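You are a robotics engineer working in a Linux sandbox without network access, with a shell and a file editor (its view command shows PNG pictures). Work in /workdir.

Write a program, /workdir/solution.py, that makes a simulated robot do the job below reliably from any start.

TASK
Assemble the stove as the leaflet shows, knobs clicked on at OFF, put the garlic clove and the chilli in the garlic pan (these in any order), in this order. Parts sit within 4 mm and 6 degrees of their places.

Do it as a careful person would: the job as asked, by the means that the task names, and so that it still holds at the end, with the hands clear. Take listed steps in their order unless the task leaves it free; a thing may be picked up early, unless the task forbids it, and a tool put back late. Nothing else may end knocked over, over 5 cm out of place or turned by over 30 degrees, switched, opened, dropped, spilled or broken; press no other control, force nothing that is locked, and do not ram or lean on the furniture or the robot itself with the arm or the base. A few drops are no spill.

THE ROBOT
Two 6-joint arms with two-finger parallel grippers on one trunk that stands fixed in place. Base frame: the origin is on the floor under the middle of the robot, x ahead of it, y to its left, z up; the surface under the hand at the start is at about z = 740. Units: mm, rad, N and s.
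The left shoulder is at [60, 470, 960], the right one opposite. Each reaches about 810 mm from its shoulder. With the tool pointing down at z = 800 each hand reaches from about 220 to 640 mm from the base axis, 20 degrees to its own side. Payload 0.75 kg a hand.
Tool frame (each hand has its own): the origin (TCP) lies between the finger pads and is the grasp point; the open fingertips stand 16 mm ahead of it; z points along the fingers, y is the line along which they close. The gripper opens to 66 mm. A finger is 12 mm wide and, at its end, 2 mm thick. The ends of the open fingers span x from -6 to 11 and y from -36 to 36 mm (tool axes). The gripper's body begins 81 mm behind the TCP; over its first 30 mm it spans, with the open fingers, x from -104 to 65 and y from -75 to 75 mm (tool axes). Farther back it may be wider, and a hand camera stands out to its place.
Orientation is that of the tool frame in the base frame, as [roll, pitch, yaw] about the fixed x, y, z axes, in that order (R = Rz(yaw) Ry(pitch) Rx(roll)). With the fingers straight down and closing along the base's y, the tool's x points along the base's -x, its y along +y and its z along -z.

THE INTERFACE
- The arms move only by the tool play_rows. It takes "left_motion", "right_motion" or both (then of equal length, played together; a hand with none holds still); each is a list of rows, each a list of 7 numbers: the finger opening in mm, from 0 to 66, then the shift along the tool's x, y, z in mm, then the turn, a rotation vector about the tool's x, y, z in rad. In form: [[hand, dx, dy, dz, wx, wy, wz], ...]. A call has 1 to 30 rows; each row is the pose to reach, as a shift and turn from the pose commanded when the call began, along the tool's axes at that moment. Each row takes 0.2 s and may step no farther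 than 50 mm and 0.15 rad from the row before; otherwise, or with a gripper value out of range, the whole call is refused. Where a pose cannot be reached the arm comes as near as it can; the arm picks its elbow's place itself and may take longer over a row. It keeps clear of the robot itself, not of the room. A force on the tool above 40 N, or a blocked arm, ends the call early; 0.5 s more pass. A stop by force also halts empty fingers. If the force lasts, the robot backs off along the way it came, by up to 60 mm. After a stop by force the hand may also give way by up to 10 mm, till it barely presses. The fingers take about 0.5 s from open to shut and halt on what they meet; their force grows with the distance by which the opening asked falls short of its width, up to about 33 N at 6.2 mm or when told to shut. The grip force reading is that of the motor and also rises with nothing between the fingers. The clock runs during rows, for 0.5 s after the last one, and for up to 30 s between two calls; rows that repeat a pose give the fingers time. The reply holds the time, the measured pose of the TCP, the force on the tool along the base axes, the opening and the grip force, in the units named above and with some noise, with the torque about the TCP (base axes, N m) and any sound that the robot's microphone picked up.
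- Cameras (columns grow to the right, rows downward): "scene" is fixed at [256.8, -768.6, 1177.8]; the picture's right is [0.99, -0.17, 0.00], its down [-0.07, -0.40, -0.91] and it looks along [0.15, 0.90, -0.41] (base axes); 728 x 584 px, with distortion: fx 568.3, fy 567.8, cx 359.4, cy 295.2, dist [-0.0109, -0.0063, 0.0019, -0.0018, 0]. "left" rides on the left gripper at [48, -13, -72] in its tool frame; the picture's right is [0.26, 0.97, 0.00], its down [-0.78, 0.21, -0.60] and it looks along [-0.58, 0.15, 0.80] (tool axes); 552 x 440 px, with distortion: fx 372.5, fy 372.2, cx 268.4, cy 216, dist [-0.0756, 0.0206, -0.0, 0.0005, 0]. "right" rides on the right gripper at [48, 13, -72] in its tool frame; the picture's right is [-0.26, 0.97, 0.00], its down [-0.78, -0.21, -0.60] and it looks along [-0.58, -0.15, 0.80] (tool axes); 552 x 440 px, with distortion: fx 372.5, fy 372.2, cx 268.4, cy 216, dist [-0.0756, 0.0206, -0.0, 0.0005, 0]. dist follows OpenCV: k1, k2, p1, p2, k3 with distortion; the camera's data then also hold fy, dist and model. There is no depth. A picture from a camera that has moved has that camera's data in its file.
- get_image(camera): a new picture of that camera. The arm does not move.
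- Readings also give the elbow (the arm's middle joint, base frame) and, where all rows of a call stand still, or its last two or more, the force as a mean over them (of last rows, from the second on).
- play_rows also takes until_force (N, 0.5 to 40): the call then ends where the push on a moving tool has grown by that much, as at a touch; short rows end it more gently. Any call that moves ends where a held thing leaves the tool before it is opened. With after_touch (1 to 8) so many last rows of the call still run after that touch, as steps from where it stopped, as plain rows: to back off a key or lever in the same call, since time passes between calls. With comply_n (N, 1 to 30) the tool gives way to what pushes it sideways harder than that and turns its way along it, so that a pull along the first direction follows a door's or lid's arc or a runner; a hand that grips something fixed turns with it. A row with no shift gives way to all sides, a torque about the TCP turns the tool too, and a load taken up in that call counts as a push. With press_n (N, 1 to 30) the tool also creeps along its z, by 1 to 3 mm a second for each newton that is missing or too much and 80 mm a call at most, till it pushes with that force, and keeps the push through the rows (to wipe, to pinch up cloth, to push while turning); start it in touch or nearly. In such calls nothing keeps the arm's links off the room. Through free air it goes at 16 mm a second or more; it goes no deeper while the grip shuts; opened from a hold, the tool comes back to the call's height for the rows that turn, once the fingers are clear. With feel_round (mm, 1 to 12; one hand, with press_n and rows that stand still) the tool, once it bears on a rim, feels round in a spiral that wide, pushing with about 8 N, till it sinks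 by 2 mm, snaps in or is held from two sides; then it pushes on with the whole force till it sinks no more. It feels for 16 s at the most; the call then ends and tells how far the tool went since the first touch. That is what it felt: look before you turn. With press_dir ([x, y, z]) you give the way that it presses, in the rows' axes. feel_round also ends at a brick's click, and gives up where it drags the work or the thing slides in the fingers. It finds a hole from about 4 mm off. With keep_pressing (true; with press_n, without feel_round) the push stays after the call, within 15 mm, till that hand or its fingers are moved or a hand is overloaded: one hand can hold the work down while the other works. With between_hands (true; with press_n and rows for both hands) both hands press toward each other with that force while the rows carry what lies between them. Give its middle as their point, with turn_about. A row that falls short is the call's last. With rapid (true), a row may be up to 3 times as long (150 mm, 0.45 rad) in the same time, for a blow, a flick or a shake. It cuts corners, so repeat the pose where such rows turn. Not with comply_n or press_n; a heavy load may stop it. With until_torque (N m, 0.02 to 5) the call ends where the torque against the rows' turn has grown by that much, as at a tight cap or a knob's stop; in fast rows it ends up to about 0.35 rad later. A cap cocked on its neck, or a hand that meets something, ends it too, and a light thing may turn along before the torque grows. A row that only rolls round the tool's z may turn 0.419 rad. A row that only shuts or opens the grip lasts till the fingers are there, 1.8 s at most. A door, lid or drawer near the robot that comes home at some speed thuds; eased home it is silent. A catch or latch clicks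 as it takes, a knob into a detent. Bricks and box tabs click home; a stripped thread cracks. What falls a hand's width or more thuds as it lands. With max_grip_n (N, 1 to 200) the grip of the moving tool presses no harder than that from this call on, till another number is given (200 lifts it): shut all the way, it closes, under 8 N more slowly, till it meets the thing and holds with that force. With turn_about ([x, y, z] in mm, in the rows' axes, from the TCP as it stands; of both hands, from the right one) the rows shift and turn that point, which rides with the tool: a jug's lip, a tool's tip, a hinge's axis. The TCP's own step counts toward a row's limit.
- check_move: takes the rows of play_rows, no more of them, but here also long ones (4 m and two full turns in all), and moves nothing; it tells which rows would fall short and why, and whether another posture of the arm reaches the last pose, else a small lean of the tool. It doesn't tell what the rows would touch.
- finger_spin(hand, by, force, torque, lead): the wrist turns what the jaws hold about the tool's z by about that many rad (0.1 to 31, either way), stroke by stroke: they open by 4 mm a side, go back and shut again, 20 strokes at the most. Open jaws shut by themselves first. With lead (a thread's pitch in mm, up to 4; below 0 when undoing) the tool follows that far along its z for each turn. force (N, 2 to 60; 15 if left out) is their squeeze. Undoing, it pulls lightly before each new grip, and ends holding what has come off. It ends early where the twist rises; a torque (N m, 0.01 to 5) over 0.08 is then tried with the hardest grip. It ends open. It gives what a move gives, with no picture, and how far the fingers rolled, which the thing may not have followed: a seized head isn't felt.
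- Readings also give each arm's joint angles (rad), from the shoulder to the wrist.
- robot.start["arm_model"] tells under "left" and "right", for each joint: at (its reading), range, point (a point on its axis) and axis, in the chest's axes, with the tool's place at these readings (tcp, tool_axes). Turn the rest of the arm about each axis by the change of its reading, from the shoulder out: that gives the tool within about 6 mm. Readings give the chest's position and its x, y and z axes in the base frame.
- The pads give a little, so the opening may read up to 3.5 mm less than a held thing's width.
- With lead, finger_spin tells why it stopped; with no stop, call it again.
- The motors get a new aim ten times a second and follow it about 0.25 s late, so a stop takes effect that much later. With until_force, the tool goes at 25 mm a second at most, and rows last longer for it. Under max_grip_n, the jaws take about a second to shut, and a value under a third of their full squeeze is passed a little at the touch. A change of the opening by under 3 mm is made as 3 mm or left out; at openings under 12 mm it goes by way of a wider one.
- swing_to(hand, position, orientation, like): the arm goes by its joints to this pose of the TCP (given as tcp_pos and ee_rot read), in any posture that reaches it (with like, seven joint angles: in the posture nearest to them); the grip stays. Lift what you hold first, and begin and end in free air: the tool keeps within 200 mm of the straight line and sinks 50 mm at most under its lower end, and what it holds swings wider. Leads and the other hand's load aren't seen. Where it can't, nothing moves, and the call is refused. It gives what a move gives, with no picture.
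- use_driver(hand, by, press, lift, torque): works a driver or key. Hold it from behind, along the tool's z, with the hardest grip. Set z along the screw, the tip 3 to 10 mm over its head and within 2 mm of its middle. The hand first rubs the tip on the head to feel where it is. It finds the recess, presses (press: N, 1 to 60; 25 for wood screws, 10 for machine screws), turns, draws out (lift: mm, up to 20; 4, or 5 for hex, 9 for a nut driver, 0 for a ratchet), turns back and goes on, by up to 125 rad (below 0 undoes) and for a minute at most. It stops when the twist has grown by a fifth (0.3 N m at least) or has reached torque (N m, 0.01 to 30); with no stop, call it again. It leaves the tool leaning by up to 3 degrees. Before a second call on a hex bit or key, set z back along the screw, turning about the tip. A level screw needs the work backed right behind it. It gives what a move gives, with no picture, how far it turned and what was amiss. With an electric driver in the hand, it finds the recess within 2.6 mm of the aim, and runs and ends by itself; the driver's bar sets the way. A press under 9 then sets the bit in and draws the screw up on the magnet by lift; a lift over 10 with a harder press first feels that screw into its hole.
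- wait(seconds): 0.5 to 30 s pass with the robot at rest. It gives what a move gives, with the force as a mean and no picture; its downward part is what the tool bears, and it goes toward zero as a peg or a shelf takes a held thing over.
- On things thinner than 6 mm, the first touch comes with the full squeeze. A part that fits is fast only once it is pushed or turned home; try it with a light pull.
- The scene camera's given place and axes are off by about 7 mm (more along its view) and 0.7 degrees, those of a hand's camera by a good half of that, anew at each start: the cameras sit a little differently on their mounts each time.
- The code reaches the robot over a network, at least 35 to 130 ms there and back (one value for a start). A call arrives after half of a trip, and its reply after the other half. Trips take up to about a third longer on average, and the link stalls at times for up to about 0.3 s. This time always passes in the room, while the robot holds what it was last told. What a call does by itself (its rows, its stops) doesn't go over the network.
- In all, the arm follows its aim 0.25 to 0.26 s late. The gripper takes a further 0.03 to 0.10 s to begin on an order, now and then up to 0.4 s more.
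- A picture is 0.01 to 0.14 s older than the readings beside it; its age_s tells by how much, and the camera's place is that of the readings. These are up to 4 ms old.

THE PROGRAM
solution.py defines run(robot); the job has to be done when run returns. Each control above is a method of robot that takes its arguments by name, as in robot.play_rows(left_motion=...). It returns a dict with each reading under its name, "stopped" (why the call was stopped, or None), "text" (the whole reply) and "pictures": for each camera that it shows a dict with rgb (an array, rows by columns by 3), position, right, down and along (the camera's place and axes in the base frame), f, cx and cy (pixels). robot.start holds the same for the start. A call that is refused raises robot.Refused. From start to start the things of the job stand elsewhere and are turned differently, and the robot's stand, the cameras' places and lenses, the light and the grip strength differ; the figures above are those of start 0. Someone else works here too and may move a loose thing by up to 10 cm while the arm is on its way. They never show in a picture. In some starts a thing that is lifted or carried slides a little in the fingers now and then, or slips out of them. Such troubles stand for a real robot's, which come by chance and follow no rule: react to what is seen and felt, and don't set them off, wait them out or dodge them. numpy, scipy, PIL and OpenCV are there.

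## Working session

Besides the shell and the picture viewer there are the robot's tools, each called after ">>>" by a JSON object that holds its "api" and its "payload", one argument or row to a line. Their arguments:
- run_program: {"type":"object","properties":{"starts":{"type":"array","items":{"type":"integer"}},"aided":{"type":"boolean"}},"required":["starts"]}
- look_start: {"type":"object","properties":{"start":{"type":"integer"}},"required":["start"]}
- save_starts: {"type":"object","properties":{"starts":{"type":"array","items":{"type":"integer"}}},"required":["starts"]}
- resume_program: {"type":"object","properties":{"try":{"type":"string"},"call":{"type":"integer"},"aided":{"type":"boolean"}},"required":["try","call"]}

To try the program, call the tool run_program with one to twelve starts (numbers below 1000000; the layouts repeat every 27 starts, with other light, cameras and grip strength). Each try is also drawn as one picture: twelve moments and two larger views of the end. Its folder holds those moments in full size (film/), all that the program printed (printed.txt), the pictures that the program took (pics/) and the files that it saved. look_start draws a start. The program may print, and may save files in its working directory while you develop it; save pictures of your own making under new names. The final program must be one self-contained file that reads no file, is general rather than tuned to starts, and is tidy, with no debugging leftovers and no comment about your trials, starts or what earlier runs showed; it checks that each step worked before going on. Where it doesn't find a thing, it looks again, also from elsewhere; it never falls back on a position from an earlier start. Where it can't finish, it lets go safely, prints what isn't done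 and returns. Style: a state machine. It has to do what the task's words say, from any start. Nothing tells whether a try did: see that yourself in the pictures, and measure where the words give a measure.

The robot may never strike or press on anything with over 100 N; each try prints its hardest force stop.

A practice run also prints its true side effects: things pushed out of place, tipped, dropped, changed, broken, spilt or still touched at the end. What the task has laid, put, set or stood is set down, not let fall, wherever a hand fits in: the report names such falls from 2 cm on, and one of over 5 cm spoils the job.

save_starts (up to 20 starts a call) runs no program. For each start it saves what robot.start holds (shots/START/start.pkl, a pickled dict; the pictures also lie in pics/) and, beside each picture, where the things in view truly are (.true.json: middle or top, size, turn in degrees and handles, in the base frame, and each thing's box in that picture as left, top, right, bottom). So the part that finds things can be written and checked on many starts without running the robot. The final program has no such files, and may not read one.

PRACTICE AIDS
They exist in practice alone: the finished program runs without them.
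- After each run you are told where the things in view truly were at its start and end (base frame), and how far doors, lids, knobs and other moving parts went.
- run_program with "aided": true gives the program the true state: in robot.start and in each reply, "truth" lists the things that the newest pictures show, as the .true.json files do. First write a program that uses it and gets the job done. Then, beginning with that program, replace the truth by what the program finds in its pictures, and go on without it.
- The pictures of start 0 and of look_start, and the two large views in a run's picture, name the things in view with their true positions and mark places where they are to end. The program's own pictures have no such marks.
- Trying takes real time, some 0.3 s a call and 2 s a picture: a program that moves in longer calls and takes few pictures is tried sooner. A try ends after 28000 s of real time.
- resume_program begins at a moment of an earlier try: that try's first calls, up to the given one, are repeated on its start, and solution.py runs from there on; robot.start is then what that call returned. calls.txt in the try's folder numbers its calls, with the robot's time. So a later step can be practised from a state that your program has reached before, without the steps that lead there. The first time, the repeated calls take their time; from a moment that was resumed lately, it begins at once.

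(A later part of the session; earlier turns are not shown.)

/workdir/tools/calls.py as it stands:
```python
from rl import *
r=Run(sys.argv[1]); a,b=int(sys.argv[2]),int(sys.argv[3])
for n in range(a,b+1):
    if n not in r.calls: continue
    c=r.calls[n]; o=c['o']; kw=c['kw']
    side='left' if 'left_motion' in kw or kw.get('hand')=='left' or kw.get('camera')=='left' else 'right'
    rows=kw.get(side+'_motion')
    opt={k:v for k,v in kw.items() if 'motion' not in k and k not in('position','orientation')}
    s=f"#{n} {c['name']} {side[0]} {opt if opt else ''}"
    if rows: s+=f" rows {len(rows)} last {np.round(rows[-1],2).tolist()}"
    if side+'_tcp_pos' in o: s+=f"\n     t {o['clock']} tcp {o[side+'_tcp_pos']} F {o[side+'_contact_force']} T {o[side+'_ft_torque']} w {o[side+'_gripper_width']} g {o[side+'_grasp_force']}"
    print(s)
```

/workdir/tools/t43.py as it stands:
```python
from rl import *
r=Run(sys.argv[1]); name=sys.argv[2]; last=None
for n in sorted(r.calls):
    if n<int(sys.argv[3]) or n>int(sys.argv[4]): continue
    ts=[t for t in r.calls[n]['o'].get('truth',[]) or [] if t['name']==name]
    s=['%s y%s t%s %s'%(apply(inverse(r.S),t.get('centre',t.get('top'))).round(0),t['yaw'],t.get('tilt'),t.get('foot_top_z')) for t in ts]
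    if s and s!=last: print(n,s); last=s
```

```bash
cd /workdir/tools; export OMP_NUM_THREADS=1; for s in "17_18 320" "18_10 228" "18_10 272" "18_2 278" "18_6 272" "29_114 254"; do set -- $s; echo "=== $1 $2"; grep -E "PLAN .* try" ../runs/0${1%_*}_start${1#*_}/out.txt | awk -v n=$2 '{k=substr($1,2)+0; if (k<=n) last=$0} END{print substr(last,1,120)}'; python calls.py $1 $(($2-1)) $(($2+1)) | cut -c1-170; python t43.py $1 "small burner head" $(($2-2)) $(($2+1)); python t43.py $1 "large burner head" $(($2-2)) $(($2+1)); python t43.py $1 "drip bowl" $(($2-2)) $(($2+1)); done
```

```text
=== 17_18 320
#307 t=635 PLAN large burner cap on its head try 2 left cost 0.7 tilt 0 from (-100.9 -194.2 810.0|0.0 0.0 15) to (35.0 1
#319 play_rows l  rows 5 last [0.0, -3.24, 0.39, -30.47, 0.0, -0.02, 0.0]
     t 656.0 tcp [287.0, -69.8, 836.6] F [-1.0, -0.9, -3.4] T [-0.04, -0.01, -0.01] w 57.1 g 33.2
#320 play_rows l  rows 25 last [0.0, 288.37, 215.8, -36.68, -0.05, 0.0, -0.79]
     t 658.9 tcp [371.2, 23.5, 869.7] F [-1.3, 1.1, -0.8] T [-0.05, -0.02, 0.03] w 0.0 g 22.8
#321 play_rows l {'max_grip_n': 200.0} rows 4 last [66.0, 1.27, -0.03, 2.57, 0.0, 0.0, 0.0]
     t 660.3 tcp [371.1, 23.5, 868.0] F [2.8, -3.1, 0.9] T [0.04, 0.06, 0.02] w 66.0 g 0.1
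318 ['[  35. -130.  807.] y-103.0 t0 [785.0, 828.0]']
320 ['[  36. -130.  807.] y96.0 t0 [785.0, 828.0]']
318 ['[ 35. 130. 807.] y-15.0 t0 [785.0, 828.0]']
318 ['[  32. -131.  805.] y4.0 t0 [792.0, 819.0]', '[ 33. 131. 805.] y7.0 t0 [792.0, 819.0]']
320 ['[  33. -129.  811.] y-41.0 t5 [790.0, 833.0]', '[ 33. 131. 805.] y8.0 t0 [792.0, 819.0]']
321 ['[  33. -128.  805.] y-45.0 t0 [792.0, 819.0]', '[ 33. 131. 805.] y8.0 t0 [792.0, 819.0]']
=== 18_10 228
#202 t=467 PLAN large burner head on its jet try 1 left cost 0.7 tilt 0 from (-120.9 -306.1 743.8|-0.1 -0.1 -0) to (35.0
#227 play_rows l  rows 2 last [0.0, 0.0, -2.34, 3.01, 0.0, 0.0, 0.0]
     t 502.0 tcp [446.6, 454.9, 825.1] F [-2.0, 0.8, 8.2] T [0.01, 0.11, -0.02] w 55.8 g 6.9
#228 play_rows l {'max_grip_n': 200.0} rows 4 last [66.0, -2.76, 0.64, -8.48, 0.0, -0.01, -0.0]
     t 502.7 tcp [445.6, 455.1, 822.6] F [-0.7, -0.7, -1.4] T [-0.03, -0.06, -0.02] w 65.8 g 0.1
#229 play_rows l  rows 7 last [66.0, -4.15, 0.24, -52.05, -0.0, -0.02, -0.0]
     t 504.7 tcp [446.5, 454.4, 868.3] F [-0.3, -0.9, -2.8] T [0.01, -0.04, 0.02] w 65.8 g 0.2
226 ['[ 220. -466.  766.] y-90.0 t0 [744.0, 787.0]']
226 ['[ 34. 131. 807.] y-60.0 t0 [785.0, 829.0]']
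227 ['[ 35. 131. 807.] y-60.0 t0 [785.0, 828.0]']
228 ['[ 32. 131. 807.] y-59.0 t0 [785.0, 828.0]']
229 ['[ 31. 131. 807.] y-59.0 t0 [785.0, 828.0]']
226 ['[  36. -128.  805.] y-28.0 t0 [792.0, 819.0]', '[ 36. 130. 805.] y10.0 t0 [792.0, 819.0]']
228 ['[  29. -135.  809.] y62.0 t2 [792.0, 826.0]', '[ 32. 131. 805.] y14.0 t0 [792.0, 819.0]']
229 ['[  33. -130.  805.] y63.0 t0 [792.0, 819.0]', '[ 32. 131. 805.] y14.0 t0 [792.0, 819.0]']
=== 18_10 272
#252 t=543 PLAN small burner head on its jet try 2 left cost 0.5 tilt 0 from (-101.9 -194.5 810.0|0.0 0.0 45) to (35.0 -
#271 play_rows l  rows 3 last [0.0, -0.29, 0.19, 6.71, -0.0, -0.0, 0.0]
     t 573.1 tcp [442.5, 192.0, 848.8] F [0.2, -0.6, 7.9] T [0.03, 0.04, 0.0] w 43.8 g 6.1
#272 play_rows l {'press_n': 10, 'press_dir': [-0.004259478317223013, -0.0007900601598768186, 0.9999906162806773], 'max_grip_n': 200, 'feel_round': 4} rows 10 last [0.0, 
     t 576.1 tcp [442.1, 191.6, 829.6] F [-0.4, -0.3, 3.6] T [0.07, -0.04, -0.07] w 43.0 g 31.0
#273 play_rows l  rows 5 last [0.0, -4.65, 0.0, -29.32, 0.0, -0.02, -0.0]
     t 577.7 tcp [440.9, 191.7, 846.9] F [-0.2, 0.1, -3.8] T [-0.04, -0.02, -0.09] w 43.0 g 31.4
270 ['[  35. -129.  838.] y-30.0 t1 [815.0, 860.0]']
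271 ['[  35. -129.  838.] y-29.0 t1 [815.0, 860.0]']
272 ['[  34. -130.  819.] y-30.0 t2 [796.0, 842.0]']
273 ['[  33. -129.  836.] y-29.0 t2 [813.0, 859.0]']
270 ['[ 31. 131. 807.] y-59.0 t0 [785.0, 828.0]']
270 ['[  35. -159.  825.] y32.0 t1 [809.0, 840.0]', '[ 32. 131. 805.] y14.0 t0 [792.0, 819.0]']
272 ['[  37. -146.  813.] y30.0 t12 [778.0, 848.0]', '[ 32. 131. 805.] y14.0 t0 [792.0, 819.0]']
=== 18_2 278
#254 t=522 PLAN small burner head on its jet try 1 right cost 1.9 tilt 26 from (258.8 -482.0 744.2|-0.2 -0.0 -0) to (35.
#277 play_rows r {'max_grip_n': 200.0} rows 4 last [66.0, 1.47, 1.19, 0.76, -0.0, 0.0, -0.0]
     t 575.4 tcp [401.8, 97.8, 811.1] F [1.9, 6.6, 7.0] T [-0.12, -0.18, -0.02] w 65.7 g 0.0
#278 play_rows r  rows 7 last [66.0, 7.31, -1.78, -44.27, 0.01, 0.03, 0.0]
     t 577.4 tcp [387.5, 68.0, 824.6] F [5.3, 9.5, -1.4] T [-0.04, -0.06, 0.08] w 65.9 g 0.1
#279 swing_to r {'hand': 'right'}
     t 578.3 tcp [386.9, 68.8, 824.8] F [0.6, 0.9, -0.8] T [-0.05, 0.02, -0.07] w 65.9 g 0.0
276 ['[  34. -130.  807.] y-58.0 t0 [785.0, 829.0]']
277 ['[  34. -130.  807.] y-58.0 t0 [785.0, 828.0]']
276 ['[ 36. 130. 807.] y-30.0 t0 [785.0, 828.0]']
276 ['[  33. -131.  805.] y1.0 t0 [792.0, 819.0]', '[ 35. 132. 805.] y12.0 t0 [792.0, 819.0]']
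278 ['[  28. -139.  811.] y-2.0 t6 [786.0, 836.0]', '[ 35. 132. 805.] y12.0 t0 [792.0, 819.0]']
279 ['[  28. -139.  811.] y-2.0 t6 [786.0, 835.0]', '[ 35. 132. 805.] y12.0 t0 [792.0, 819.0]']
=== 18_6 272
#252 t=545 PLAN large burner cap on its head try 2 left cost 0.5 tilt 0 from (-100.8 -193.2 810.0|0.0 0.0 30) to (35.0 1
#271 play_rows l  rows 3 last [0.0, 0.63, 0.0, 5.35, -0.0, 0.0, 0.01]
     t 577.5 tcp [419.9, 381.8, 839.6] F [-0.5, -0.1, 2.2] T [-0.05, 0.09, -0.01] w 57.7 g 6.4
#272 play_rows l  rows 2 last [0.0, -3.87, -0.17, 0.71, 0.0, -0.01, -0.0]
     t 578.5 tcp [421.2, 381.6, 838.3] F [-2.0, 0.2, 5.2] T [0.03, 0.09, -0.03] w 58.0 g 6.3
#273 play_rows l {'max_grip_n': 200.0} rows 4 last [66.0, -1.73, -1.18, -4.99, 0.0, -0.01, -0.0]
     t 580.0 tcp [421.0, 381.3, 837.1] F [0.5, -0.1, -1.4] T [0.0, 0.0, -0.03] w 65.7 g 0.1
270 ['[  35. -131.  807.] y-15.0 t0 [785.0, 828.0]']
270 ['[ 36. 129. 807.] y-17.0 t0 [785.0, 828.0]']
271 ['[ 36. 129. 807.] y-17.0 t0 [785.0, 829.0]']
273 ['[ 36. 129. 807.] y-17.0 t0 [785.0, 828.0]']
270 ['[  34. -131.  805.] y-64.0 t0 [792.0, 819.0]', '[ 37. 128. 805.] y14.0 t0 [792.0, 819.0]']
272 ['[  36. -140.  810.] y-43.0 t5 [788.0, 833.0]', '[ 37. 128. 805.] y14.0 t0 [792.0, 819.0]']
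=== 29_114 254
#231 t=531 PLAN small burner head on its jet try 2 left cost 0.5 tilt 0 from (-102.0 -194.7 810.0|0.0 0.0 45) to (35.0 -
#253 play_rows l  rows 3 last [0.0, 2.94, -0.03, 6.64, 0.0, 0.01, -0.0]
     t 565.8 tcp [423.4, 122.9, 834.3] F [1.0, -0.6, 1.8] T [0.06, 0.01, 0.03] w 42.2 g 5.3
#254 play_rows l  rows 3 last [0.0, -5.87, 0.68, -1.06, -0.0, -0.02, 0.0]
     t 567.1 tcp [424.8, 123.2, 831.2] F [-4.5, 3.6, -0.6] T [0.02, 0.1, -0.02] w 42.5 g 5.8
#255 play_rows l  rows 3 last [0.0, 5.95, -2.61, 8.46, 0.0, 0.02, 0.01]
     t 568.3 tcp [424.9, 123.1, 827.2] F [0.3, -0.9, 0.6] T [0.05, 0.0, 0.04] w 42.5 g 6.5
252 ['[  35. -131.  820.] y-29.0 t2 [798.0, 843.0]']
253 ['[  35. -131.  816.] y-29.0 t1 [794.0, 838.0]']
254 ['[  36. -130.  813.] y-31.0 t2 [790.0, 837.0]']
255 ['[  35. -130.  810.] y-30.0 t2 [787.0, 832.0]']
252 ['[ 36. 130. 807.] y-30.0 t0 [785.0, 828.0]']
254 ['[ 36. 129. 807.] y-30.0 t0 [785.0, 828.0]']
252 ['[  37. -128.  805.] y-45.0 t0 [792.0, 819.0]', '[ 36. 127. 805.] y-31.0 t0 [792.0, 819.0]']
254 ['[  31. -121.  811.] y-16.0 t6 [786.0, 835.0]', '[ 26. 134. 811.] y-29.0 t6 [788.0, 834.0]']
```

```bash
cd /workdir; sed -n 140,311p src/e_parts.py; cat src/c_stove.py
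```

```text
                turned = [self.refine([view], upright(*foot, heading(guess)), (2, 2, 1, self.sway, self.sway, 0.15))
                          for guess in view.search(self.mark, foot, self.cell, self.stances, self.cell, 3, 0.4)]
                match = max(turned + [match], key=lambda each: self.marked(each) + self.merit(view, each))
            things.append(Thing(self, match.pose, self.merit(view, match), self.marked(match) > 0.55))
        return sorted(things, key=Thing.rank, reverse=True)

    def confirm(self, pose, view, views):
        """The thing that one of the views shows at this pose, as all of them place it."""
        ray, spread = unit(pose[:3, 3] - view.pose[:3, 3]), (2, 2, 2, self.sway, self.sway, 0.1)
        pose = max((self.refine(views, moved(pose, depth * ray), spread) for depth in np.arange(-24, 25, 8)),
                   key=lambda match: match.found).pose
        matches = [self.refine([each], pose, (1, 1, 1, 0.02, 0.02, 0.02)) for each in views]
        merits = sorted(self.merit(each, match, 0.55) for each, match in zip(views, matches))
        plausible = min(abs(lean(stance) - lean(pose)) for stance in self.stances) < 0.3
        headed = np.median([self.marked(match) for match in matches]) > 0.55
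        return Thing(self, pose, plausible * np.mean(merits[1:] + merits), headed)

    def near(self, view, frame, pose, spread, tries=120):
        """The thing that the view shows about this pose, which may be off by the spread along the frame's axes."""
        edges = self.edges.seen_from(apply(inverse(pose), view.pose[:3, 3])).at(inverse(frame) @ pose)
        reaches = self.reaches(view, pose, 3.5)
        starts = np.random.default_rng(0).normal(size=(tries, 6)) * np.linspace(0, 3, tries)[:, None] ** 0.5
        expected = fit([view], self.edges, pose, [1e-3] * 6, reaches[-1:])
        share = np.clip(0.8 * expected.shares(slice(len(self.body.points)), FAINT)[0], 0.1, 0.4)
        unmarked = expected.shares(slice(len(self.body.points), None), FAINT)[0] < 0.3
        best, most = None, -np.inf
        for count, start in enumerate(starts):
            match = fit([view], edges, frame, spread, reaches, start * spread)
            strain = np.linalg.norm(to_vector(inverse(frame) @ match.pose) / spread)
            match.pose = match.pose @ inverse(frame) @ pose
            thing = Thing(self, match.pose, self.merit(view, match, share), unmarked or self.marked(match) > 0.5)
            if thing.rank() - 0.02 * strain > most:
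                best, most = thing, thing.rank() - 0.02 * strain
            if best.headed and best.merit > 0.92 - 0.002 * count:
                break
        return best


class Thing:
    """A part that has been seen: how sure that is, whether its heading is known and which step it serves."""

    def __init__(self, kind, pose, merit=1.0, headed=True):
        self.kind, self.pose, self.merit, self.headed = kind, pose, merit, headed
        self.step = None

    def rank(self):
        return self.merit + 0.2 * self.headed + self.kind.odds

    def middle(self):
        return apply(self.pose, (0, 0, self.kind.height / 2))

    def bottom(self):
        return apply(self.pose, self.kind.corners)[:, 2].min()

    def distance(self, points, closely=False):
        local = apply(inverse(self.pose), points)
        return np.min([solid.distance(local) for solid in (self.kind.bars if closely else self.kind.solids)], axis=0)

    def hulls(self):
        return [apply(self.pose, solid.corners()) for solid in self.kind.solids]

    def clashes(self, other):
        """Whether the two claim the same place."""
        here, there = self.pose[:3, 3], other.pose[:3, 3]
        middles = np.array([here + [0, 0, 9], there + [0, 0, 9]])
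        return abs(here[2] - there[2]) < 10 and min(np.linalg.norm(here - there) - 18, other.distance(middles)[0],
                                                    self.distance(middles)[1]) < 0


def lathed(*profile):
    """Corners of a round body with these (radius, height) pairs."""
    return np.concatenate([circle(radius, z, 28) for radius, z in profile])


def head(name, crown, spigot, bore):
    edges = (ring(bore, 43.5, DARK, count=20) + ring(spigot - 1.4, 43.5, count=36) + ring(crown, 36.6)
             + ring(spigot, 37, outward=1, up=0, count=36) + ring(crown, 25.5, outward=1, up=-0.2))
    kind = Kind(name, edges, [Solid(43.5, crown)], pinches((0, 0, 31), 23, ROUND, TILTS), 2 * crown,
                min(OPEN, 2 * crown + 14), force=8.0)
    figure = Figure([lathed((17, 0), (17, 17.5)), lathed((17, 17.5), (crown, 26.2), (crown, 36.8)),
                     lathed((spigot, 36.8), (spigot, 42), (spigot - 1.4, 43.5))], ANY,
                    ring(bore + 0.5, 43.5, count=16), ring(spigot - 1.4, 43.5, count=20),
                    ring(17, 0, up=-1, count=20), ring(bore + 1.9, 0, up=-1, count=16))
    kind.may_topple(figure, np.linspace(0.3, np.pi, 11), waist=31, tipping=0.4, hue=((0.9, 1.0), (1.4, 2.0)))
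    return kind


def cap(name, radius, shoulder_z, foot_z, *top):
    edges = joined([ring(radius, shoulder_z, WARM, -1, 0.35, 60), ring(radius - 0.1, foot_z, WARM, 1, -0.05, 60), *top])
    kind = Kind(name, edges, [Solid(11, radius)], pinches((0, 0, 4), 1, ROUND, TILTS), 2 * radius,
                min(OPEN, 2 * radius + 14), slack=0.6, hue=((1.0, 1.3), (2.0, 30)), contrast=0.08, force=6.0)
    disc, recess = [lathed((radius, 0), (radius, 8), (radius - 3, 10.5))], ring(radius - 6, 0, up=-1, count=36)
    figure = Figure(disc, WARM)
    kind.may_topple(figure, (0.4, 0.7, 1.0), waist=4.5, tipping=1.15, guesses=20, odds=-0.15)
    kind.may_topple(Figure(disc, WARM, recess), (2.2, 2.5, 2.8, np.pi), waist=4.5, tipping=1.15, guesses=20,
                    body=figure, mark=recess, odds=0.12)
    return kind


def food(name, outline, half_length, hue, contrast):
    kind = Kind(name, rounded(outline, 9, WARM), [Solid(18, 10, (half_length - 10, 0))],
                pinches((-4, 0, 9), 2.5, BOTH_WAYS, TILTS), 19, 36, 2 * np.pi, slack=2.0, hue=hue, contrast=contrast,
                force=5.0, levels=(TRAY_Z, TOP_Z, GRATE_Z + 3), guesses=20, light=True)
    mirrored = rounded(np.array(outline)[::-1] * [1, -1, 1], 9, WARM)
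    kind.may_lie([0.0], edges=mirrored, pattern=mirrored, body=mirrored, guesses=20, sway=0.01, odds=0.0)
    return kind


def support_edges():
    arms = []
    for k in range(8):
        inner, outer = (51, 126) if k % 2 else (34.4, 90)
        lines = [path([(inner, 1.8), (inner, -1.8)], 33.6, DARK, face=(1, 0, 0.3))]
        for side in (1, -1):
            lines += [path([(inner + 1, 1.8 * side), (outer - 8, 1.8 * side)], 33.6, side, 5.5, (0, -side, 0.3)),
                      path([(inner + 1, 1.8 * side), (outer - 14, 1.8 * side)], 24.1, side, 5.5, (0, side, 0))]
            if k % 2 == 0:
                lines.append(rod((88.3, 8 * side, 3), (88.3, 80 * side, 3), 2.7, DARK, 8))
        arms.append(joined(lines).at(turn(z=k * np.pi / 4)))
    return joined(arms)


def handle_edges():
    """The handle's outline as it shows against wood, and that of its bright top."""
    core, top = (path(side[::-1], kind=LIGHT, step=6) + path(np.multiply(side, [1, -1, 1]), kind=LIGHT, step=6)
                 for side in ([(97, 4.1, 41), (125, 5.3, 47.2), (160, 6.5, 53), (205, 5.8, 60)],
                              [(112, 4.9, 46.3), (160, 7.6, 55), (198, 7.6, 61)]))
    return Edges(core.points, core.directions, COLD, girths=-3.1) + top


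SPOON_SIDE = np.array([(-109.6, 2.5, 3), (-105.2, 6.6, 4), (20, 6.7, 4), (31.5, 7.7, 4), (41.3, 11.9, 3),
                       (53.7, 17.2, 3), (68, 20.9, 3), (82.4, 21.7, 3), (95, 19.4, 3), (105.1, 12.3, 3),
                       (110.3, 4, 3)])
GARLIC_OUTLINE = [(-18, 4, 3), (-14.4, -4.3, 5), (-8.2, -8.9, 8), (-1, -10.5, 8), (7.2, -7.4, 6), (13.3, -1.2, 3),
                  (17.8, 6.3, 1), (8.1, 7.8, 4), (-2, 9.4, 7), (-12, 10, 6)]
CHILLI_OUTLINE = [(-28.1, 2.8, 5), (-25.1, -3.1, 7), (-19.1, -7.2, 8), (-7.9, -9, 8), (3.9, -8, 7), (17.1, -3.7, 4),
                  (29.7, 4.6, 1), (15, 5.6, 3.5), (-2, 6.6, 7), (-21.2, 9.7, 8), (-26, 8, 6)]
HANDLE_SIDE = np.array([125.0, 8.4, 43.0])

BOWL = Kind("drip bowl", ring(75.8, 25.5, count=72) + ring(32.7, 2.5, count=48)
            + ring(50.7, 2.5, outward=-0.7, up=0.7, count=48) + ring(76, 17.5, outward=1, up=-0.1, count=48),
            [Solid(27, 76, hollow=48, flare=1.0)], rim_pinches(71.8, 21.0, 10, 0.77, ROUND, (0, -0.3, 0.3)), 8, 18,
            hang=1.17, heel=(76, 17.5), rim=(73, 0, 25))
LARGE_HEAD, SMALL_HEAD = head("large burner head", 28, 21.3, 8.1), head("small burner head", 22, 15.5, 6.6)
LARGE_CAP = cap("large burner cap", 28.6, 9.4, 0)
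SMALL_CAP = cap("small burner cap", 22.8, 7.6, -1.2, ring(13, 9.7, count=20))
SUPPORT = Kind("pan support", support_edges(), [Solid(34, half=(91, 91))],
               [turn(z=way) @ grasp for way in ROUND[::6] for grasp in pinches((43, 0, 29), 20, BOTH_WAYS, TILTS)],
               4, 28, np.pi / 2, bars=[Solid(6, 3, (0, 88), (88, 0), way) for way in ROUND[::6]]
               + [Solid(34, 3, (29 + 9 * (k % 2), 0), (62 + 26 * (k % 2), 0), way) for k, way in enumerate(ROUND[::3])])
KNOB = Kind("stove knob", rounded_ring(19.2, 2.3, 4.7, DARK, 60)[np.abs(circle(1, 0, 60)[:, 1]) > 0.4],
            [Solid(8, 19), Solid(25, 2, (15, 4))], pinches((0, 0, 17), 9, BOTH_WAYS, TILTS), 11, 30, 2 * np.pi,
            path(rectangle(7, 1.55), 25, LIGHT, 2.0, closed=True).at(shift(9)), slack=0.7, contrast=0.06,
            force=10.0, light=True)
SPOON = Kind("stirring spoon", rounded(np.r_[SPOON_SIDE * [1, -1, 1], SPOON_SIDE[::-1]], 6, WARM, 5),
             [Solid(11, 7.5, (102, 0)), Solid(11, 22, (8, 0), (80, 0))],
             [grasp for x in (8, -25, -55, -80) for grasp in pinches((x, 0, 5), 1, BOTH_WAYS, TILTS)], 14, 28,
             2 * np.pi, slack=0.9, hue=((1.1, 1.5), (2.2, 8)), contrast=0.1, force=18.0, levels=(TRAY_Z + 8, GRATE_Z))
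PAN = Kind("garlic pan", ring(85.9, 35.3, count=72) + ring(80.8, 35, count=60),
           [Solid(38, 87, hollow=66), Solid(61, 10, (62, 0), (145, 0))],
           [grasp for slope in (0.5, 0.35) for grasp in rim_pinches(
               78.5, 25, 12, slope, np.radians(np.arange(20, 341, 8)), np.linspace(-0.625, 0.625, 11))], 5, 26,
           2 * np.pi, handle_edges(), slack=0.8, levels=(TABLE_Z, GRATE_Z), hang=0.6, heel=(65, 0), rim=(86, 0, 30))
GARLIC = food("garlic clove", GARLIC_OUTLINE, 18, ((0.9, 1.0), (1.45, 2.6)), 0.04)
CHILLI = food("chilli", CHILLI_OUTLINE, 30, ((2.0, 2.0), (30, 30)), 0.25)

BOWL.may_lie((0.15, 0.35, 0.55), guesses=25)
SUPPORT.may_lie((0.2, 0.4), (0, np.pi / 4))
SPOON.may_lie([0.25], (-np.pi / 2, np.pi / 2))
PAN.may_lie([0.0])
KNOB.may_topple(Figure([lathed((19.5, 0), (17.7, 8)), box_points((-17.3, 17.3), (-5.5, 5.5), (8, 25))], DARK),
                (0.5, 1.0, 1.5, 1.85, 2.25, 2.7, np.pi), (0, np.pi / 2), waist=5, tipping=0.8, width=38, gape=54)


# ---------------------------------------------------------------- the stove body and the hand

TABLE_Z, TRAY_Z, TOP_Z, FRAME_Z = 740.0, 744.0, 810.0, 815.0
HEAD_Z, BOWL_Z, CAP_Z, GRATE_Z = 784.6, 792.2, 821.8, 844.0
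HALF_DEPTH, HALF_WIDTH = 140.0, 240.0
BURNER_X, SPINDLE_X, SIDE_Y = 35.0, -104.0, 130.0
PANEL = (-102.0, -195.0, TOP_Z)
LARGE, SMALL = 1, -1


def strokes(lines, y=0.0):
    """Both edges of the printed strokes along these lines."""
    middle = joined(path(line, TOP_Z + 0.3, step=2.0) for line in lines).at(shift(-0.15, y + 0.1))
    left = 0.55 * np.cross([0, 0, 1], middle.directions)
    return joined(Edges(middle.points + kind * left, middle.directions, kind, (0, 0, 1)) for kind in (LIGHT, DARK))


def oval(x, y, height, width):
    return [(x + height * np.cos(a), y + width * np.sin(a)) for a in np.linspace(0, 2 * np.pi, 13)]


DIAL_LETTERS = [oval(-74.6, 6.6, 3.0, 2.9), [(-78, 1.2), (-71.6, 1.2), (-71.6, -3.4)],
                [(-78, -4.9), (-71.6, -4.9), (-71.6, -9.6)], [(-107.5, 35.3), (-99.3, 35.3)],
                [(-107.5, 30.0), (-99.3, 30.0)], [(-107.5, 26.2), (-99.3, 26.2)], [(-103.5, 34), (-103.5, 31.3)],
                [(-127.3, 5.7), (-133.4, 5.7), (-133.4, 1.3)], oval(-130.7, -3.1, 2.9, 2.7)]
NAME_LETTERS = [[(-99.8, 90.0), (-106.6, 90.0), (-106.6, 85.0)], [(-107, 83.5), (-100, 80.6), (-107, 77.7)],
                [(-107, 75.0), (-100.3, 75.0), (-100.3, 71.0)],
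                [(-106.6, 53), (-106.6, 58.1), (-100.3, 58.1), (-100.3, 53)],
                [(-107, -177.4), (-100, -177.4)], [(-107, -183.6), (-100, -183.6)],
                [(-107, -186.4), (-100, -189.4), (-107, -192.5)], [(-99.8, -195.2), (-106.8, -195.2), (-106.8, -200)],
                [(-99.8, -202.0), (-106.8, -202.0), (-106.8, -207)]]
LETTERING = strokes(DIAL_LETTERS, SIDE_Y) + strokes(DIAL_LETTERS, -SIDE_Y) + strokes(NAME_LETTERS)


def rectangle(half_x, half_y):
    return [(half_x, half_y), (-half_x, half_y), (-half_x, -half_y), (half_x, -half_y)]


def circle(radius, z, count=16):
    return ring(radius, z, count=count).points


CORNERS = rectangle(HALF_DEPTH - 0.2, HALF_WIDTH - 0.2)
OUTLINE = joined(path([CORNERS[k], CORNERS[(k + 1) % 4]], TOP_Z, LIGHT, 6.0, face)
                 for k, face in enumerate([(0, 0.8, 1), (0, 0, 1), (0, -0.8, 1), (1, 0, 0.9)]))
WELL = path(circle(68.2, TOP_Z), kind=DARK, step=6.5, closed=True)
STOVE = OUTLINE + WELL.at(shift(BURNER_X, SIDE_Y)) + WELL.at(shift(BURNER_X, -SIDE_Y))

OPEN = 66.0
PADS_X, TIPS_Z = 1.8, 14.0
MOUNTS = {"left": from_vector(np.array([47.2, -12.65, -72.95, -0.5439, -0.4186, 1.2643])),
          "right": from_vector(np.array([47.1, 12.65, -72.25, -0.4483, -0.5823, 1.7593]))}
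FINGER_OUTLINE = np.array([(12.0, 11.8, -6.4), (7.4, 1.2, 16.8), (-2.8, 0.9, 16.1), (-16.4, 4.5, -23.4)])
FINGER_HULL = np.r_[FINGER_OUTLINE, [(19, 28, -40), (19, 5, -40), (-23, 6, -42), (-23, 30, -42), (29, 7, -62),
                                     (29, 28, -62), (-28, 9, -75), (-28, 28, -75)]]


def finger_pair(points, opening):
    return [(points + [0, opening / 2, 0]) * [1, side, 1] for side in (1, -1)]


def finger_edges(opening):
    return joined(path(outline, kind=kind, step=1.6, face=(0.5, 0, -1))
                  for outline, kind in zip(finger_pair(FINGER_OUTLINE, opening), (DARK, LIGHT)))
```

```bash
cd /workdir; cat src/h_plan.py src/f_scene.py
```

```text
# ---------------------------------------------------------------- the leaflet's steps, and who carries what

class Place:
    """Where a part is set down. It engages from the height entry on; it is let go at the height gap, or in touch.

    The overlap is how far a finger then lies under it.
    """

    def __init__(self, pose, entry=0.0, gap=None, overlap=0.0, clicks=False, tolerance=2.8, angle=0.075):
        self.pose, self.entry, self.gap, self.overlap, self.clicks = pose, entry, gap, overlap, clicks
        self.tolerance, self.angle, self.exact = tolerance, angle, tolerance < 5

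    def equals(self, kind):
        """All poses of such a part that count as this one."""
        period = kind.period or ROUND[1]
        return [self.pose @ turn(z=yaw) for yaw in np.arange(0, 2 * np.pi - 0.01, period)]

    def misfit(self, thing):
        """How far the thing's foot, or the middle of its length, is off, as a share of what is allowed."""
        twist = wrap(heading(thing.pose) - heading(self.pose), thing.kind.period) if thing.kind.period else 0.0
        offsets = apply(thing.pose - self.pose, [(0, 0, 0), (thing.kind.focus[0], 0, 0)])
        return max(np.hypot(*offsets.T[:2]).max() / self.tolerance, np.hypot(twist, lean(thing.pose)) / self.angle,
                   abs(offsets[0, 2]) / (3.2 if self.exact else self.tolerance))


class Step:
    """One part to be brought to one of its places, if need be by way of a depot that both arms reach."""

    def __init__(self, name, kind, places, depots=()):
        self.name, self.kind, self.places, self.depots = name, kind, places, depots
        self.thing, self.tries, self.nudges, self.picks = None, 0, 0, []
        self.done = self.confirmed = self.clicked = self.reviewed = False

    def covers(self, other):
        here, there = self.places[0].pose[:3, 3], other.places[0].pose[:3, 3]
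        return np.hypot(*(here - there)[:2]) < 5 and self.kind.radius > other.kind.radius

    def misfit(self, thing):
        return min(place.misfit(thing) for place in self.places)


def loose(x, y, z, yaws=(0.0,), gap=None):
    return [Place(upright(x, y, z, yaw), gap=gap, tolerance=14.0, angle=np.inf) for yaw in yaws]


def leaflet():
    """The steps in their order."""
    def burner(side, z, yaw=0.0):
        return upright(BURNER_X, side * SIDE_Y, z, yaw)

    sides = {LARGE: "large", SMALL: "small"}
    panel = loose(*PANEL)
    steps = [Step(f"drip bowl in the {name} well", BOWL, [Place(burner(side, BOWL_Z), 26, 13.5, 12, tolerance=3.3)],
                  loose(-32, -197, FRAME_Z)) for side, name in sides.items()]
    steps += [Step(f"{kind.name} on its jet", kind, [Place(burner(side, HEAD_Z), TOP_Z - HEAD_Z)], panel)
              for side, kind in ((LARGE, LARGE_HEAD), (SMALL, SMALL_HEAD))]
    steps += [Step(f"{kind.name} on its head", kind, [Place(burner(side, CAP_Z), 7)], panel)
              for side, kind in ((LARGE, LARGE_CAP), (SMALL, SMALL_CAP))]
    steps += [Step(f"pan support over the {name} burner", SUPPORT, [Place(burner(side, TOP_Z), 6, tolerance=3.3)])
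              for side, name in sides.items()]
    steps += [Step(f"knob on the {name} burner's spindle", KNOB,
                   [Place(upright(SPINDLE_X, side * SIDE_Y, TOP_Z + 1), 10, clicks=True, tolerance=4.0)],
                   loose(-102, -200, TOP_Z, ROUND)) for side, name in sides.items()]
    steps.append(Step("spoon in its rest", SPOON, [Place(upright(0, 0, TOP_Z + 1), 7)],
                      loose(-30, -178, GRATE_Z, [1.3])))
    steps.append(Step("pan on the small burner", PAN, [Place(burner(SMALL, GRATE_Z, np.radians(-125)), 30, 0.5)],
                      loose(BURNER_X, -SIDE_Y, GRATE_Z, ROUND)))
    steps += [Step(f"{kind.name} in the pan", kind,
                   [Place(burner(SMALL, GRATE_Z + 3, yaw) @ shift(0, aside), gap=4.0, tolerance=22.0, angle=np.inf)
                    for yaw in ROUND for aside in (-20, 20)], loose(-120, -185, TOP_Z, ROUND, gap=1.0))
              for kind in (GARLIC, CHILLI)]
    return steps


BACK, PUSH_GAPE = 45.0, 34.0
AWKWARD = 2.2
TWISTS = (0.0, 0.45, -0.45, 0.9, -0.9, 1.25, -1.25)


class Move:
    """An arm, its grasp in the thing's frame, and the place and pose that it brings the thing to.

    Fingers that come at the thing askew turn it by the twist as they close.
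    """

    def __init__(self, cost, arm, grasp, place, goal, twist=0.0):
        self.cost, self.arm, self.grasp, self.place, self.goal = cost, arm, grasp, place, goal
        self.twist, self.pick = twist, turn(z=twist) @ grasp
        self.pivot = apply(grasp, (0, 0, 5))
        self.across = unit(self.pivot * [-1, -1, 0])

    def droop(self, held):
        """By how much a thing that is held so has sunk on the side away from the pinch."""
        return np.arcsin((self.grasp @ held)[:3, 2] @ self.across)

    def drooping(self, held, droop):
        """The held pose after the thing has rocked on the pads to this droop."""
        return held @ rocked(self.pivot, self.across, droop - self.droop(held))


def effort(arm, scene, thing, pose, tool, twist=0.0):
    """How awkward this tool pose is, with the thing at that pose; infinite if the arm can't take it."""
    tools = [tool, tool @ shift(z=-BACK)]
    postures = np.array([arm.joints_for(each) for each in (tool, tools[-1], moved(tool, (0, 0, 60)))])
    if not all(within_limits(joints) for joints in postures) or np.ptp(postures[:, 5]) > 2:
        return np.inf
    there = Thing(thing.kind, pose)
    body = min(scene.room(tools, HAND_BODY, thing), there.distance(apply(tool, HAND_BODY)).min())
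    way_in = [tool @ shift(z=-back) for back in (0, 7, 14, 25, BACK)]
    graze = -scene.room(way_in, fingers(thing.kind.opening(twist)), thing, True)
    if body < 7 or graze > 5:
        return np.inf
    margin = np.minimum(postures - JOINT_LOW, JOINT_HIGH - postures).min()
    return (lean(tool @ DOWN) + 0.06 / (margin + 0.06) + 0.08 * np.abs(postures[0, [3, 5]]).sum() + 8 / body
            + (graze > 0) * (2 + graze))


def drawback(arm, kind, grasp):
    """What speaks against a grasp wherever it is used: a long lever, much droop or a poor view of the thing."""
    if kind.hang:
        return 3 * max(0, 0.5 - slope_of(grasp)) + 0.04 * max(0, 84 - (grasp @ arm.calibration.mount)[2, 3])
    return 0.01 * np.linalg.norm(grasp[:2, 3]) * (kind is SPOON)


def repetition(arm, tool, tried):
    """What speaks against a tool pose that is like those (arm, pose) pairs that have been tried before."""
    return 0.4 * sum(other is arm and np.abs(tool - pose)[:3, :3].max() < 0.25 for other, pose in tried)


def best_move(arm, scene, thing, start, places, tried=(), twist=0.0):
    """The least awkward way for this arm to bring the thing from start to one of the places, or None."""
    start = start @ turn(z=twist)
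    picks = sorted((effort(arm, scene, thing, start, start @ grasp, twist) + drawback(arm, thing.kind, grasp)
                    + repetition(arm, start @ grasp, tried), k) for k, grasp in enumerate(thing.kind.grasps))
    goals = [(place, goal) for place in places for goal in place.equals(thing.kind)
             if scene.room([goal], thing.kind.corners + [0, 0, 4], thing) > 0 or len(places) == 1]
    best = None
    for rank, (cost, k) in enumerate(picks):
        if cost == np.inf or best and (cost > best.cost - 0.2 or rank * len(goals) > 250):
            break
        grasp = thing.kind.grasps[k]
        posture, slant = arm.joints_for(start @ grasp), max(0, lean(grasp @ DOWN) - 0.2) * (not thing.kind.hang)
        for place, goal in goals:
            last = moved(goal, (0, 0, place.gap or 0))
            total = (cost + effort(arm, scene, thing, last, last @ grasp)
                     + 0.12 * np.abs(arm.joints_for(goal @ grasp) - posture)[3:].sum() + 3 * slant * place.exact)
            if total < (best.cost if best else np.inf):
                best = Move(total, arm, grasp, place, goal, twist)
    return best


def righting(arm, scene, thing, spots, tried):
    """The move by which this arm best turns a toppled thing toward upright and sets it on a spot, or None."""
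    kind, options, best = thing.kind, [], None
    for tilt in np.arange(-np.pi, np.pi, 0.1):
        picks = []
        for way in ROUND:
            tool = thing.pose @ upright(0, 0, kind.waist, way) @ pinch((0, 0, 0), 8, tilt)
            short = max(0, thing.bottom() + 0.5 - apply(tool, fingers(kind.gape))[:, 2].min()) / max(-tool[2, 2], 1e-3)
            if short < 8 and tool[2, 2] < -0.55:
                tool = tool @ shift(z=-short)
                picks.append((effort(arm, scene, thing, thing.pose, tool) + repetition(arm, tool, tried)
                              + 2 * slope_of(tool) + 0.05 * short, inverse(thing.pose) @ tool))
        if not picks:
            continue
        cost, grasp = min(picks, key=lambda pick: pick[0])
        for slant in np.arange(-1.4, 1.45, 0.1):
            pose = turn(y=slant) @ DOWN @ inverse(grasp)
            pose[:3, 3] -= np.r_[apply(pose, (0, 0, kind.waist))[:2], apply(pose, kind.corners)[:, 2].min()]
            options.append((cost + 2.5 * lean(pose) + 3 * (lean(pose) > kind.tipping), abs(slant), grasp, pose))
    for cost, slant, grasp, pose in sorted(options, key=lambda option: option[0] + option[1]):
        if cost + slant + 0.3 >= (best.cost if best else np.inf):
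            break
        for spot, yaw in itertools.product(spots, ROUND[::2]):
            goal = upright(*spot, yaw) @ pose
            may_roll_off = spot[2] == TOP_Z and lean(pose) > kind.tipping
            total = cost + effort(arm, scene, thing, goal, goal @ grasp) + may_roll_off
            if total < (best.cost if best else np.inf):
                best = Move(total, arm, grasp, Place(goal, tolerance=np.inf), goal)
    return best


def pan_push(arm, scene, pan, goal):
    """The first and last tool pose and the direction of a push toward the goal, on rim or handle; or None."""
    twist = wrap(heading(pan.pose) - heading(goal))
    offset = apply(inverse(goal), pan.pose[:3, 3])[:2]
    bearing = np.arctan2(offset[1], offset[0])
    touches = [(apply(turn(z=way), PAN.rim), way) for way in bearing + np.array([0, -0.4, 0.4]) if abs(wrap(way)) > 0.3]
    if abs(twist) * PAN.focus[0] > np.hypot(*offset):
        touches = [(HANDLE_SIDE * [1, np.sign(twist), 1], np.sign(twist) * np.pi / 2)] if abs(twist) < 0.4 else []
    for spot, way in touches:
        outward, pushes = turn(z=way)[:3, 0], []
        for grasp in pinches(spot - outward * PUSH_GAPE / 2, spot[2] - 4, (way - np.pi / 2, way + np.pi / 2), TILTS):
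            start = moved(goal @ grasp, apply(pan.pose, spot + 4 * outward) - apply(goal, spot))
            pushes.append((effort(arm, scene, pan, pan.pose, start), start, goal @ grasp))
        cost, start, end = min(pushes, key=lambda push: push[0])
        if cost < np.inf:
            return start, end, -goal[:3, :3] @ outward
    return None


def bowl_press(arm, scene, bowl, goal):
    """The same for a press with shut fingers on that side of a drip bowl's rim which rides up on the well's edge."""
    half = (bowl.pose - goal)[:3, 3] * [0.5, 0.5, 0]
    bearing, back = np.arctan2(half[1], half[0]), half + (7 + 2.8 * np.linalg.norm(half)) * UP
    spot = apply(upright(*goal[:3, 3], bearing), BOWL.rim) + half
    cost, end = min(((effort(arm, scene, bowl, bowl.pose, moved(tool, back)), tool)
                     for tool in pinches(spot, spot[2], bearing + ROUND[::4], TILTS)), key=lambda press: press[0])
    return (moved(end, back), end, -UP) if cost < np.inf else None


def cheapest(moves):
    return min(filter(None, moves), key=lambda move: move.cost, default=None)


def plan(arms, scene, step, thing):
    """The next move for the step, or None: straight to its place, to a depot from which the left arm goes on, or,
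    for a light thing that is hemmed in, to a clearing."""
    def move_to(places):
        return cheapest(best_move(arm, scene, thing, thing.pose, places, step.picks, twist) for arm in arms)

    spots = scene.clearings(thing)
    if thing.kind.waist:
        return cheapest(righting(arm, scene, thing, spots, step.picks) for arm in arms)
    for twist in TWISTS if thing.kind.light else TWISTS[:1]:
        best = move_to(step.places)
        for depot in [depot for depot in step.depots if not best or best.cost > AWKWARD and depot.misfit(thing) > 1]:
            move = move_to([depot])
            onward = move and best_move(arms[0], scene, thing, depot.pose, step.places)
            if onward:
                move.cost = max(move.cost, onward.cost) + 0.8
                best = cheapest([best, move])
        if not best and thing.kind.light:
            best = move_to([place for spot in spots for place in loose(*spot, ROUND, 1.0) if place.misfit(thing) > 1])
        if best:
            return best
    return None


# ---------------------------------------------------------------- what stands where, and ways round it

HAND_BODY = np.r_[box_points((-30, 0, 33), np.linspace(-78, 78, 9), (-76, -105)),
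                  box_points((47, 68), (-28, 0, 28), (-70, -97)),
                  box_points((-112, -85, -55), (-30, 0, 30), (-95, -140)),
                  box_points((-35, 35), (-35, 35), (-140, -180, -220))]
FINGER_BODY = np.array([(-2, 1, 14), (8, 1, 14), (3, 3, 14), (-8, 2, 0), (12, 2, 0), (3, 10, 0), (-15, 3, -20),
                        (16, 3, -20), (3, 19, -20), (-24, 4, -42), (28, 4, -42), (-20, 27, -42), (26, 27, -42)], float)


class Scene:
    """The things seen so far, in the stove's frame."""

    BODY = Solid(TOP_Z - 2, half=(HALF_DEPTH, HALF_WIDTH))
    SPINDLE = Solid(TOP_Z + 11, 3, at=(SPINDLE_X, SIDE_Y))
    PEDESTAL = Solid(868, half=(185, 900))
    LEAFLET_X, LEAFLET_LEAN = 400.0, 0.25

    def __init__(self):
        self.things, self.vacated = [], []
        self.to_base = np.eye(4)

    def add(self, new):
        """Takes a thing in unless a surer one holds its place."""
        rivals = [thing for thing in self.things if thing.clashes(new)]
        if all(thing.step is None and thing.rank() < new.rank() for thing in rivals):
            self.things = [thing for thing in self.things if thing not in rivals] + [new]

    def admits(self, new):
        """Whether the thing could be resting there, and isn't a known one of about its size."""
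        alike = (thing for thing in self.things if 0.6 < thing.kind.radius / new.kind.radius < 1.7)
        return (TABLE_Z - 8 < new.bottom() < self.floor(new.middle()) + 35
                and all(np.linalg.norm(thing.middle() - new.middle()) > 17 for thing in alike))

    def clearings(self, thing):
        """Level spots with room for the thing: the nearest that parts were taken from, and the stove's panel."""
        def clear(spots):
            return [spot for spot in spots if self.distance(circle(thing.kind.radius, 14) + spot, thing).min() > 8]

        return clear(sorted(self.vacated, key=lambda spot: np.linalg.norm(spot - thing.middle())))[:3] + clear([PANEL])

    def floor(self, point):
        """The height of the table, the stove or the parts on it at this spot."""
        fitted = copy.copy(self)
        fitted.things = [thing for thing in self.things if thing.step and thing.step.done]
        column = np.array([(point[0], point[1], z) for z in np.arange(TABLE_Z, TABLE_Z + 160, 2.0)])
        return column[fitted.distance(column) <= 0, 2].max()

    def distance(self, points, but=None, closely=False):
        """How far each point is from the table, the stove and all known things but one."""
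        folded = np.c_[points[:, 0], np.abs(points[:, 1]), points[:, 2]]
        in_well = np.linalg.norm(folded[:, :2] - [BURNER_X, SIDE_Y], axis=1) < 64
        distances = [points[:, 2] - TABLE_Z - 1, self.BODY.distance(points) + 24 * in_well,
                     self.SPINDLE.distance(folded), self.PEDESTAL.distance(apply(self.to_base, points)),
                     self.LEAFLET_X + self.LEAFLET_LEAN * (points[:, 2] - TABLE_Z) - points[:, 0]]
        low, high = points.min(0) - 40, points.max(0) + 40
        for thing in self.things:
            middle, size = thing.pose[:3, 3], thing.kind.radius + thing.kind.height
            if thing is not but and np.all(middle + size > low) and np.all(middle - size < high):
                distances.append(thing.distance(points, closely))
        return np.min(distances, axis=0)

    def room(self, tools, points, but=None, closely=False):
        """The least room round these points of the tool frame at any of these poses."""
        return self.distance(np.concatenate([apply(tool, points) for tool in tools]), but, closely).min()


def fingers(opening):
    return np.concatenate(finger_pair(FINGER_BODY, opening))


def hand(opening):
    return np.r_[HAND_BODY, fingers(opening)]


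def aimed(arm, target, distance, swing, pitch, row=-0.2):
    """Tool pose that shows the target from that far off, at that height in the picture."""
    toward = np.asarray(target) - arm.shoulder
    tool = turn(z=np.arctan2(toward[1], toward[0]) + swing) @ turn(y=-pitch) @ DOWN
    return moved(tool, target - apply(tool @ arm.calibration.mount, distance * unit(np.array([0, row, 1]))))


def viewpoint(arm, scene, target, distance, swing=0.0, pitch=-0.35, exposed=False):
    """The free and reachable pose for a look at the target that comes nearest to this swing and pitch.

    If the target is to be exposed, nothing known may stand in the line of sight.
    """
    choices = itertools.product((0, -0.4, 0.4, -0.8, 0.8), np.arange(-0.6, 0.95, 0.1), (1, 1.2, 1.45, 1.75, 0.85))
    for more, tilt, scale in sorted(choices, key=lambda c: abs(c[0]) + 1.5 * abs(c[1] - pitch) + 2 * abs(c[2] - 1)):
        pose = aimed(arm, target, distance * scale, swing + more, tilt)
        if arm.reaches(pose) and pose[2, 3] > TABLE_Z + 85 and scene.room([pose], hand(OPEN)) > 30:
            sight = np.linspace(target, (pose @ arm.calibration.mount)[:3, 3], 30)
            room = scene.distance(sight, closely=True)
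            if not exposed or room[4:].min() > min(room[0], 14) - 2:
                return pose
    return None


def route(arm, scene, goal, load, clearance):
    """Poses that lead to the goal: up as far as need be, across, with a load straight if that can be, and down."""
    start, points, pace = arm.pose, hand(max(arm.width, arm.opening)), 0.6 if load else 1.0
    if load:
        points = np.r_[points, apply(inverse(start) @ load.pose, load.kind.corners)]
    best, most = None, -np.inf
    for height in min(start[2, 3], goal[2, 3]) + np.arange(0, 260, 12):
        ends = [moved(pose, (0, 0, max(0.0, height - pose[2, 3]))) for pose in (start, goal)]
        first, last = arm.joints_near(ends[0], arm.joints), arm.joints_near(ends[1], arm.joints_for(goal))
        count = int(np.max(np.abs(last - first) / [0.07, 0.08, 0.1, 0.12, 0.12, 0.13]) / pace) + 2
        across = [arm.drift @ arm.calibration.tool(joints) for joints in np.linspace(first, last, count)]
        if load:
            line = np.linspace(across[0][:3, 3], across[-1][:3, 3], count)
            straight = [moved(pose, point - pose[:3, 3]) for pose, point in zip(across, line)]
            across = straight if all(map(arm.reaches, straight)) else across
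        room = scene.room(across, points, load)
        if room > most:
            best, most = across, room
        if room >= clearance:
            break
    return arm.line(start, best[0], 22 * pace)[:-1] + best + arm.line(best[-1], goal, 20 * pace)
```

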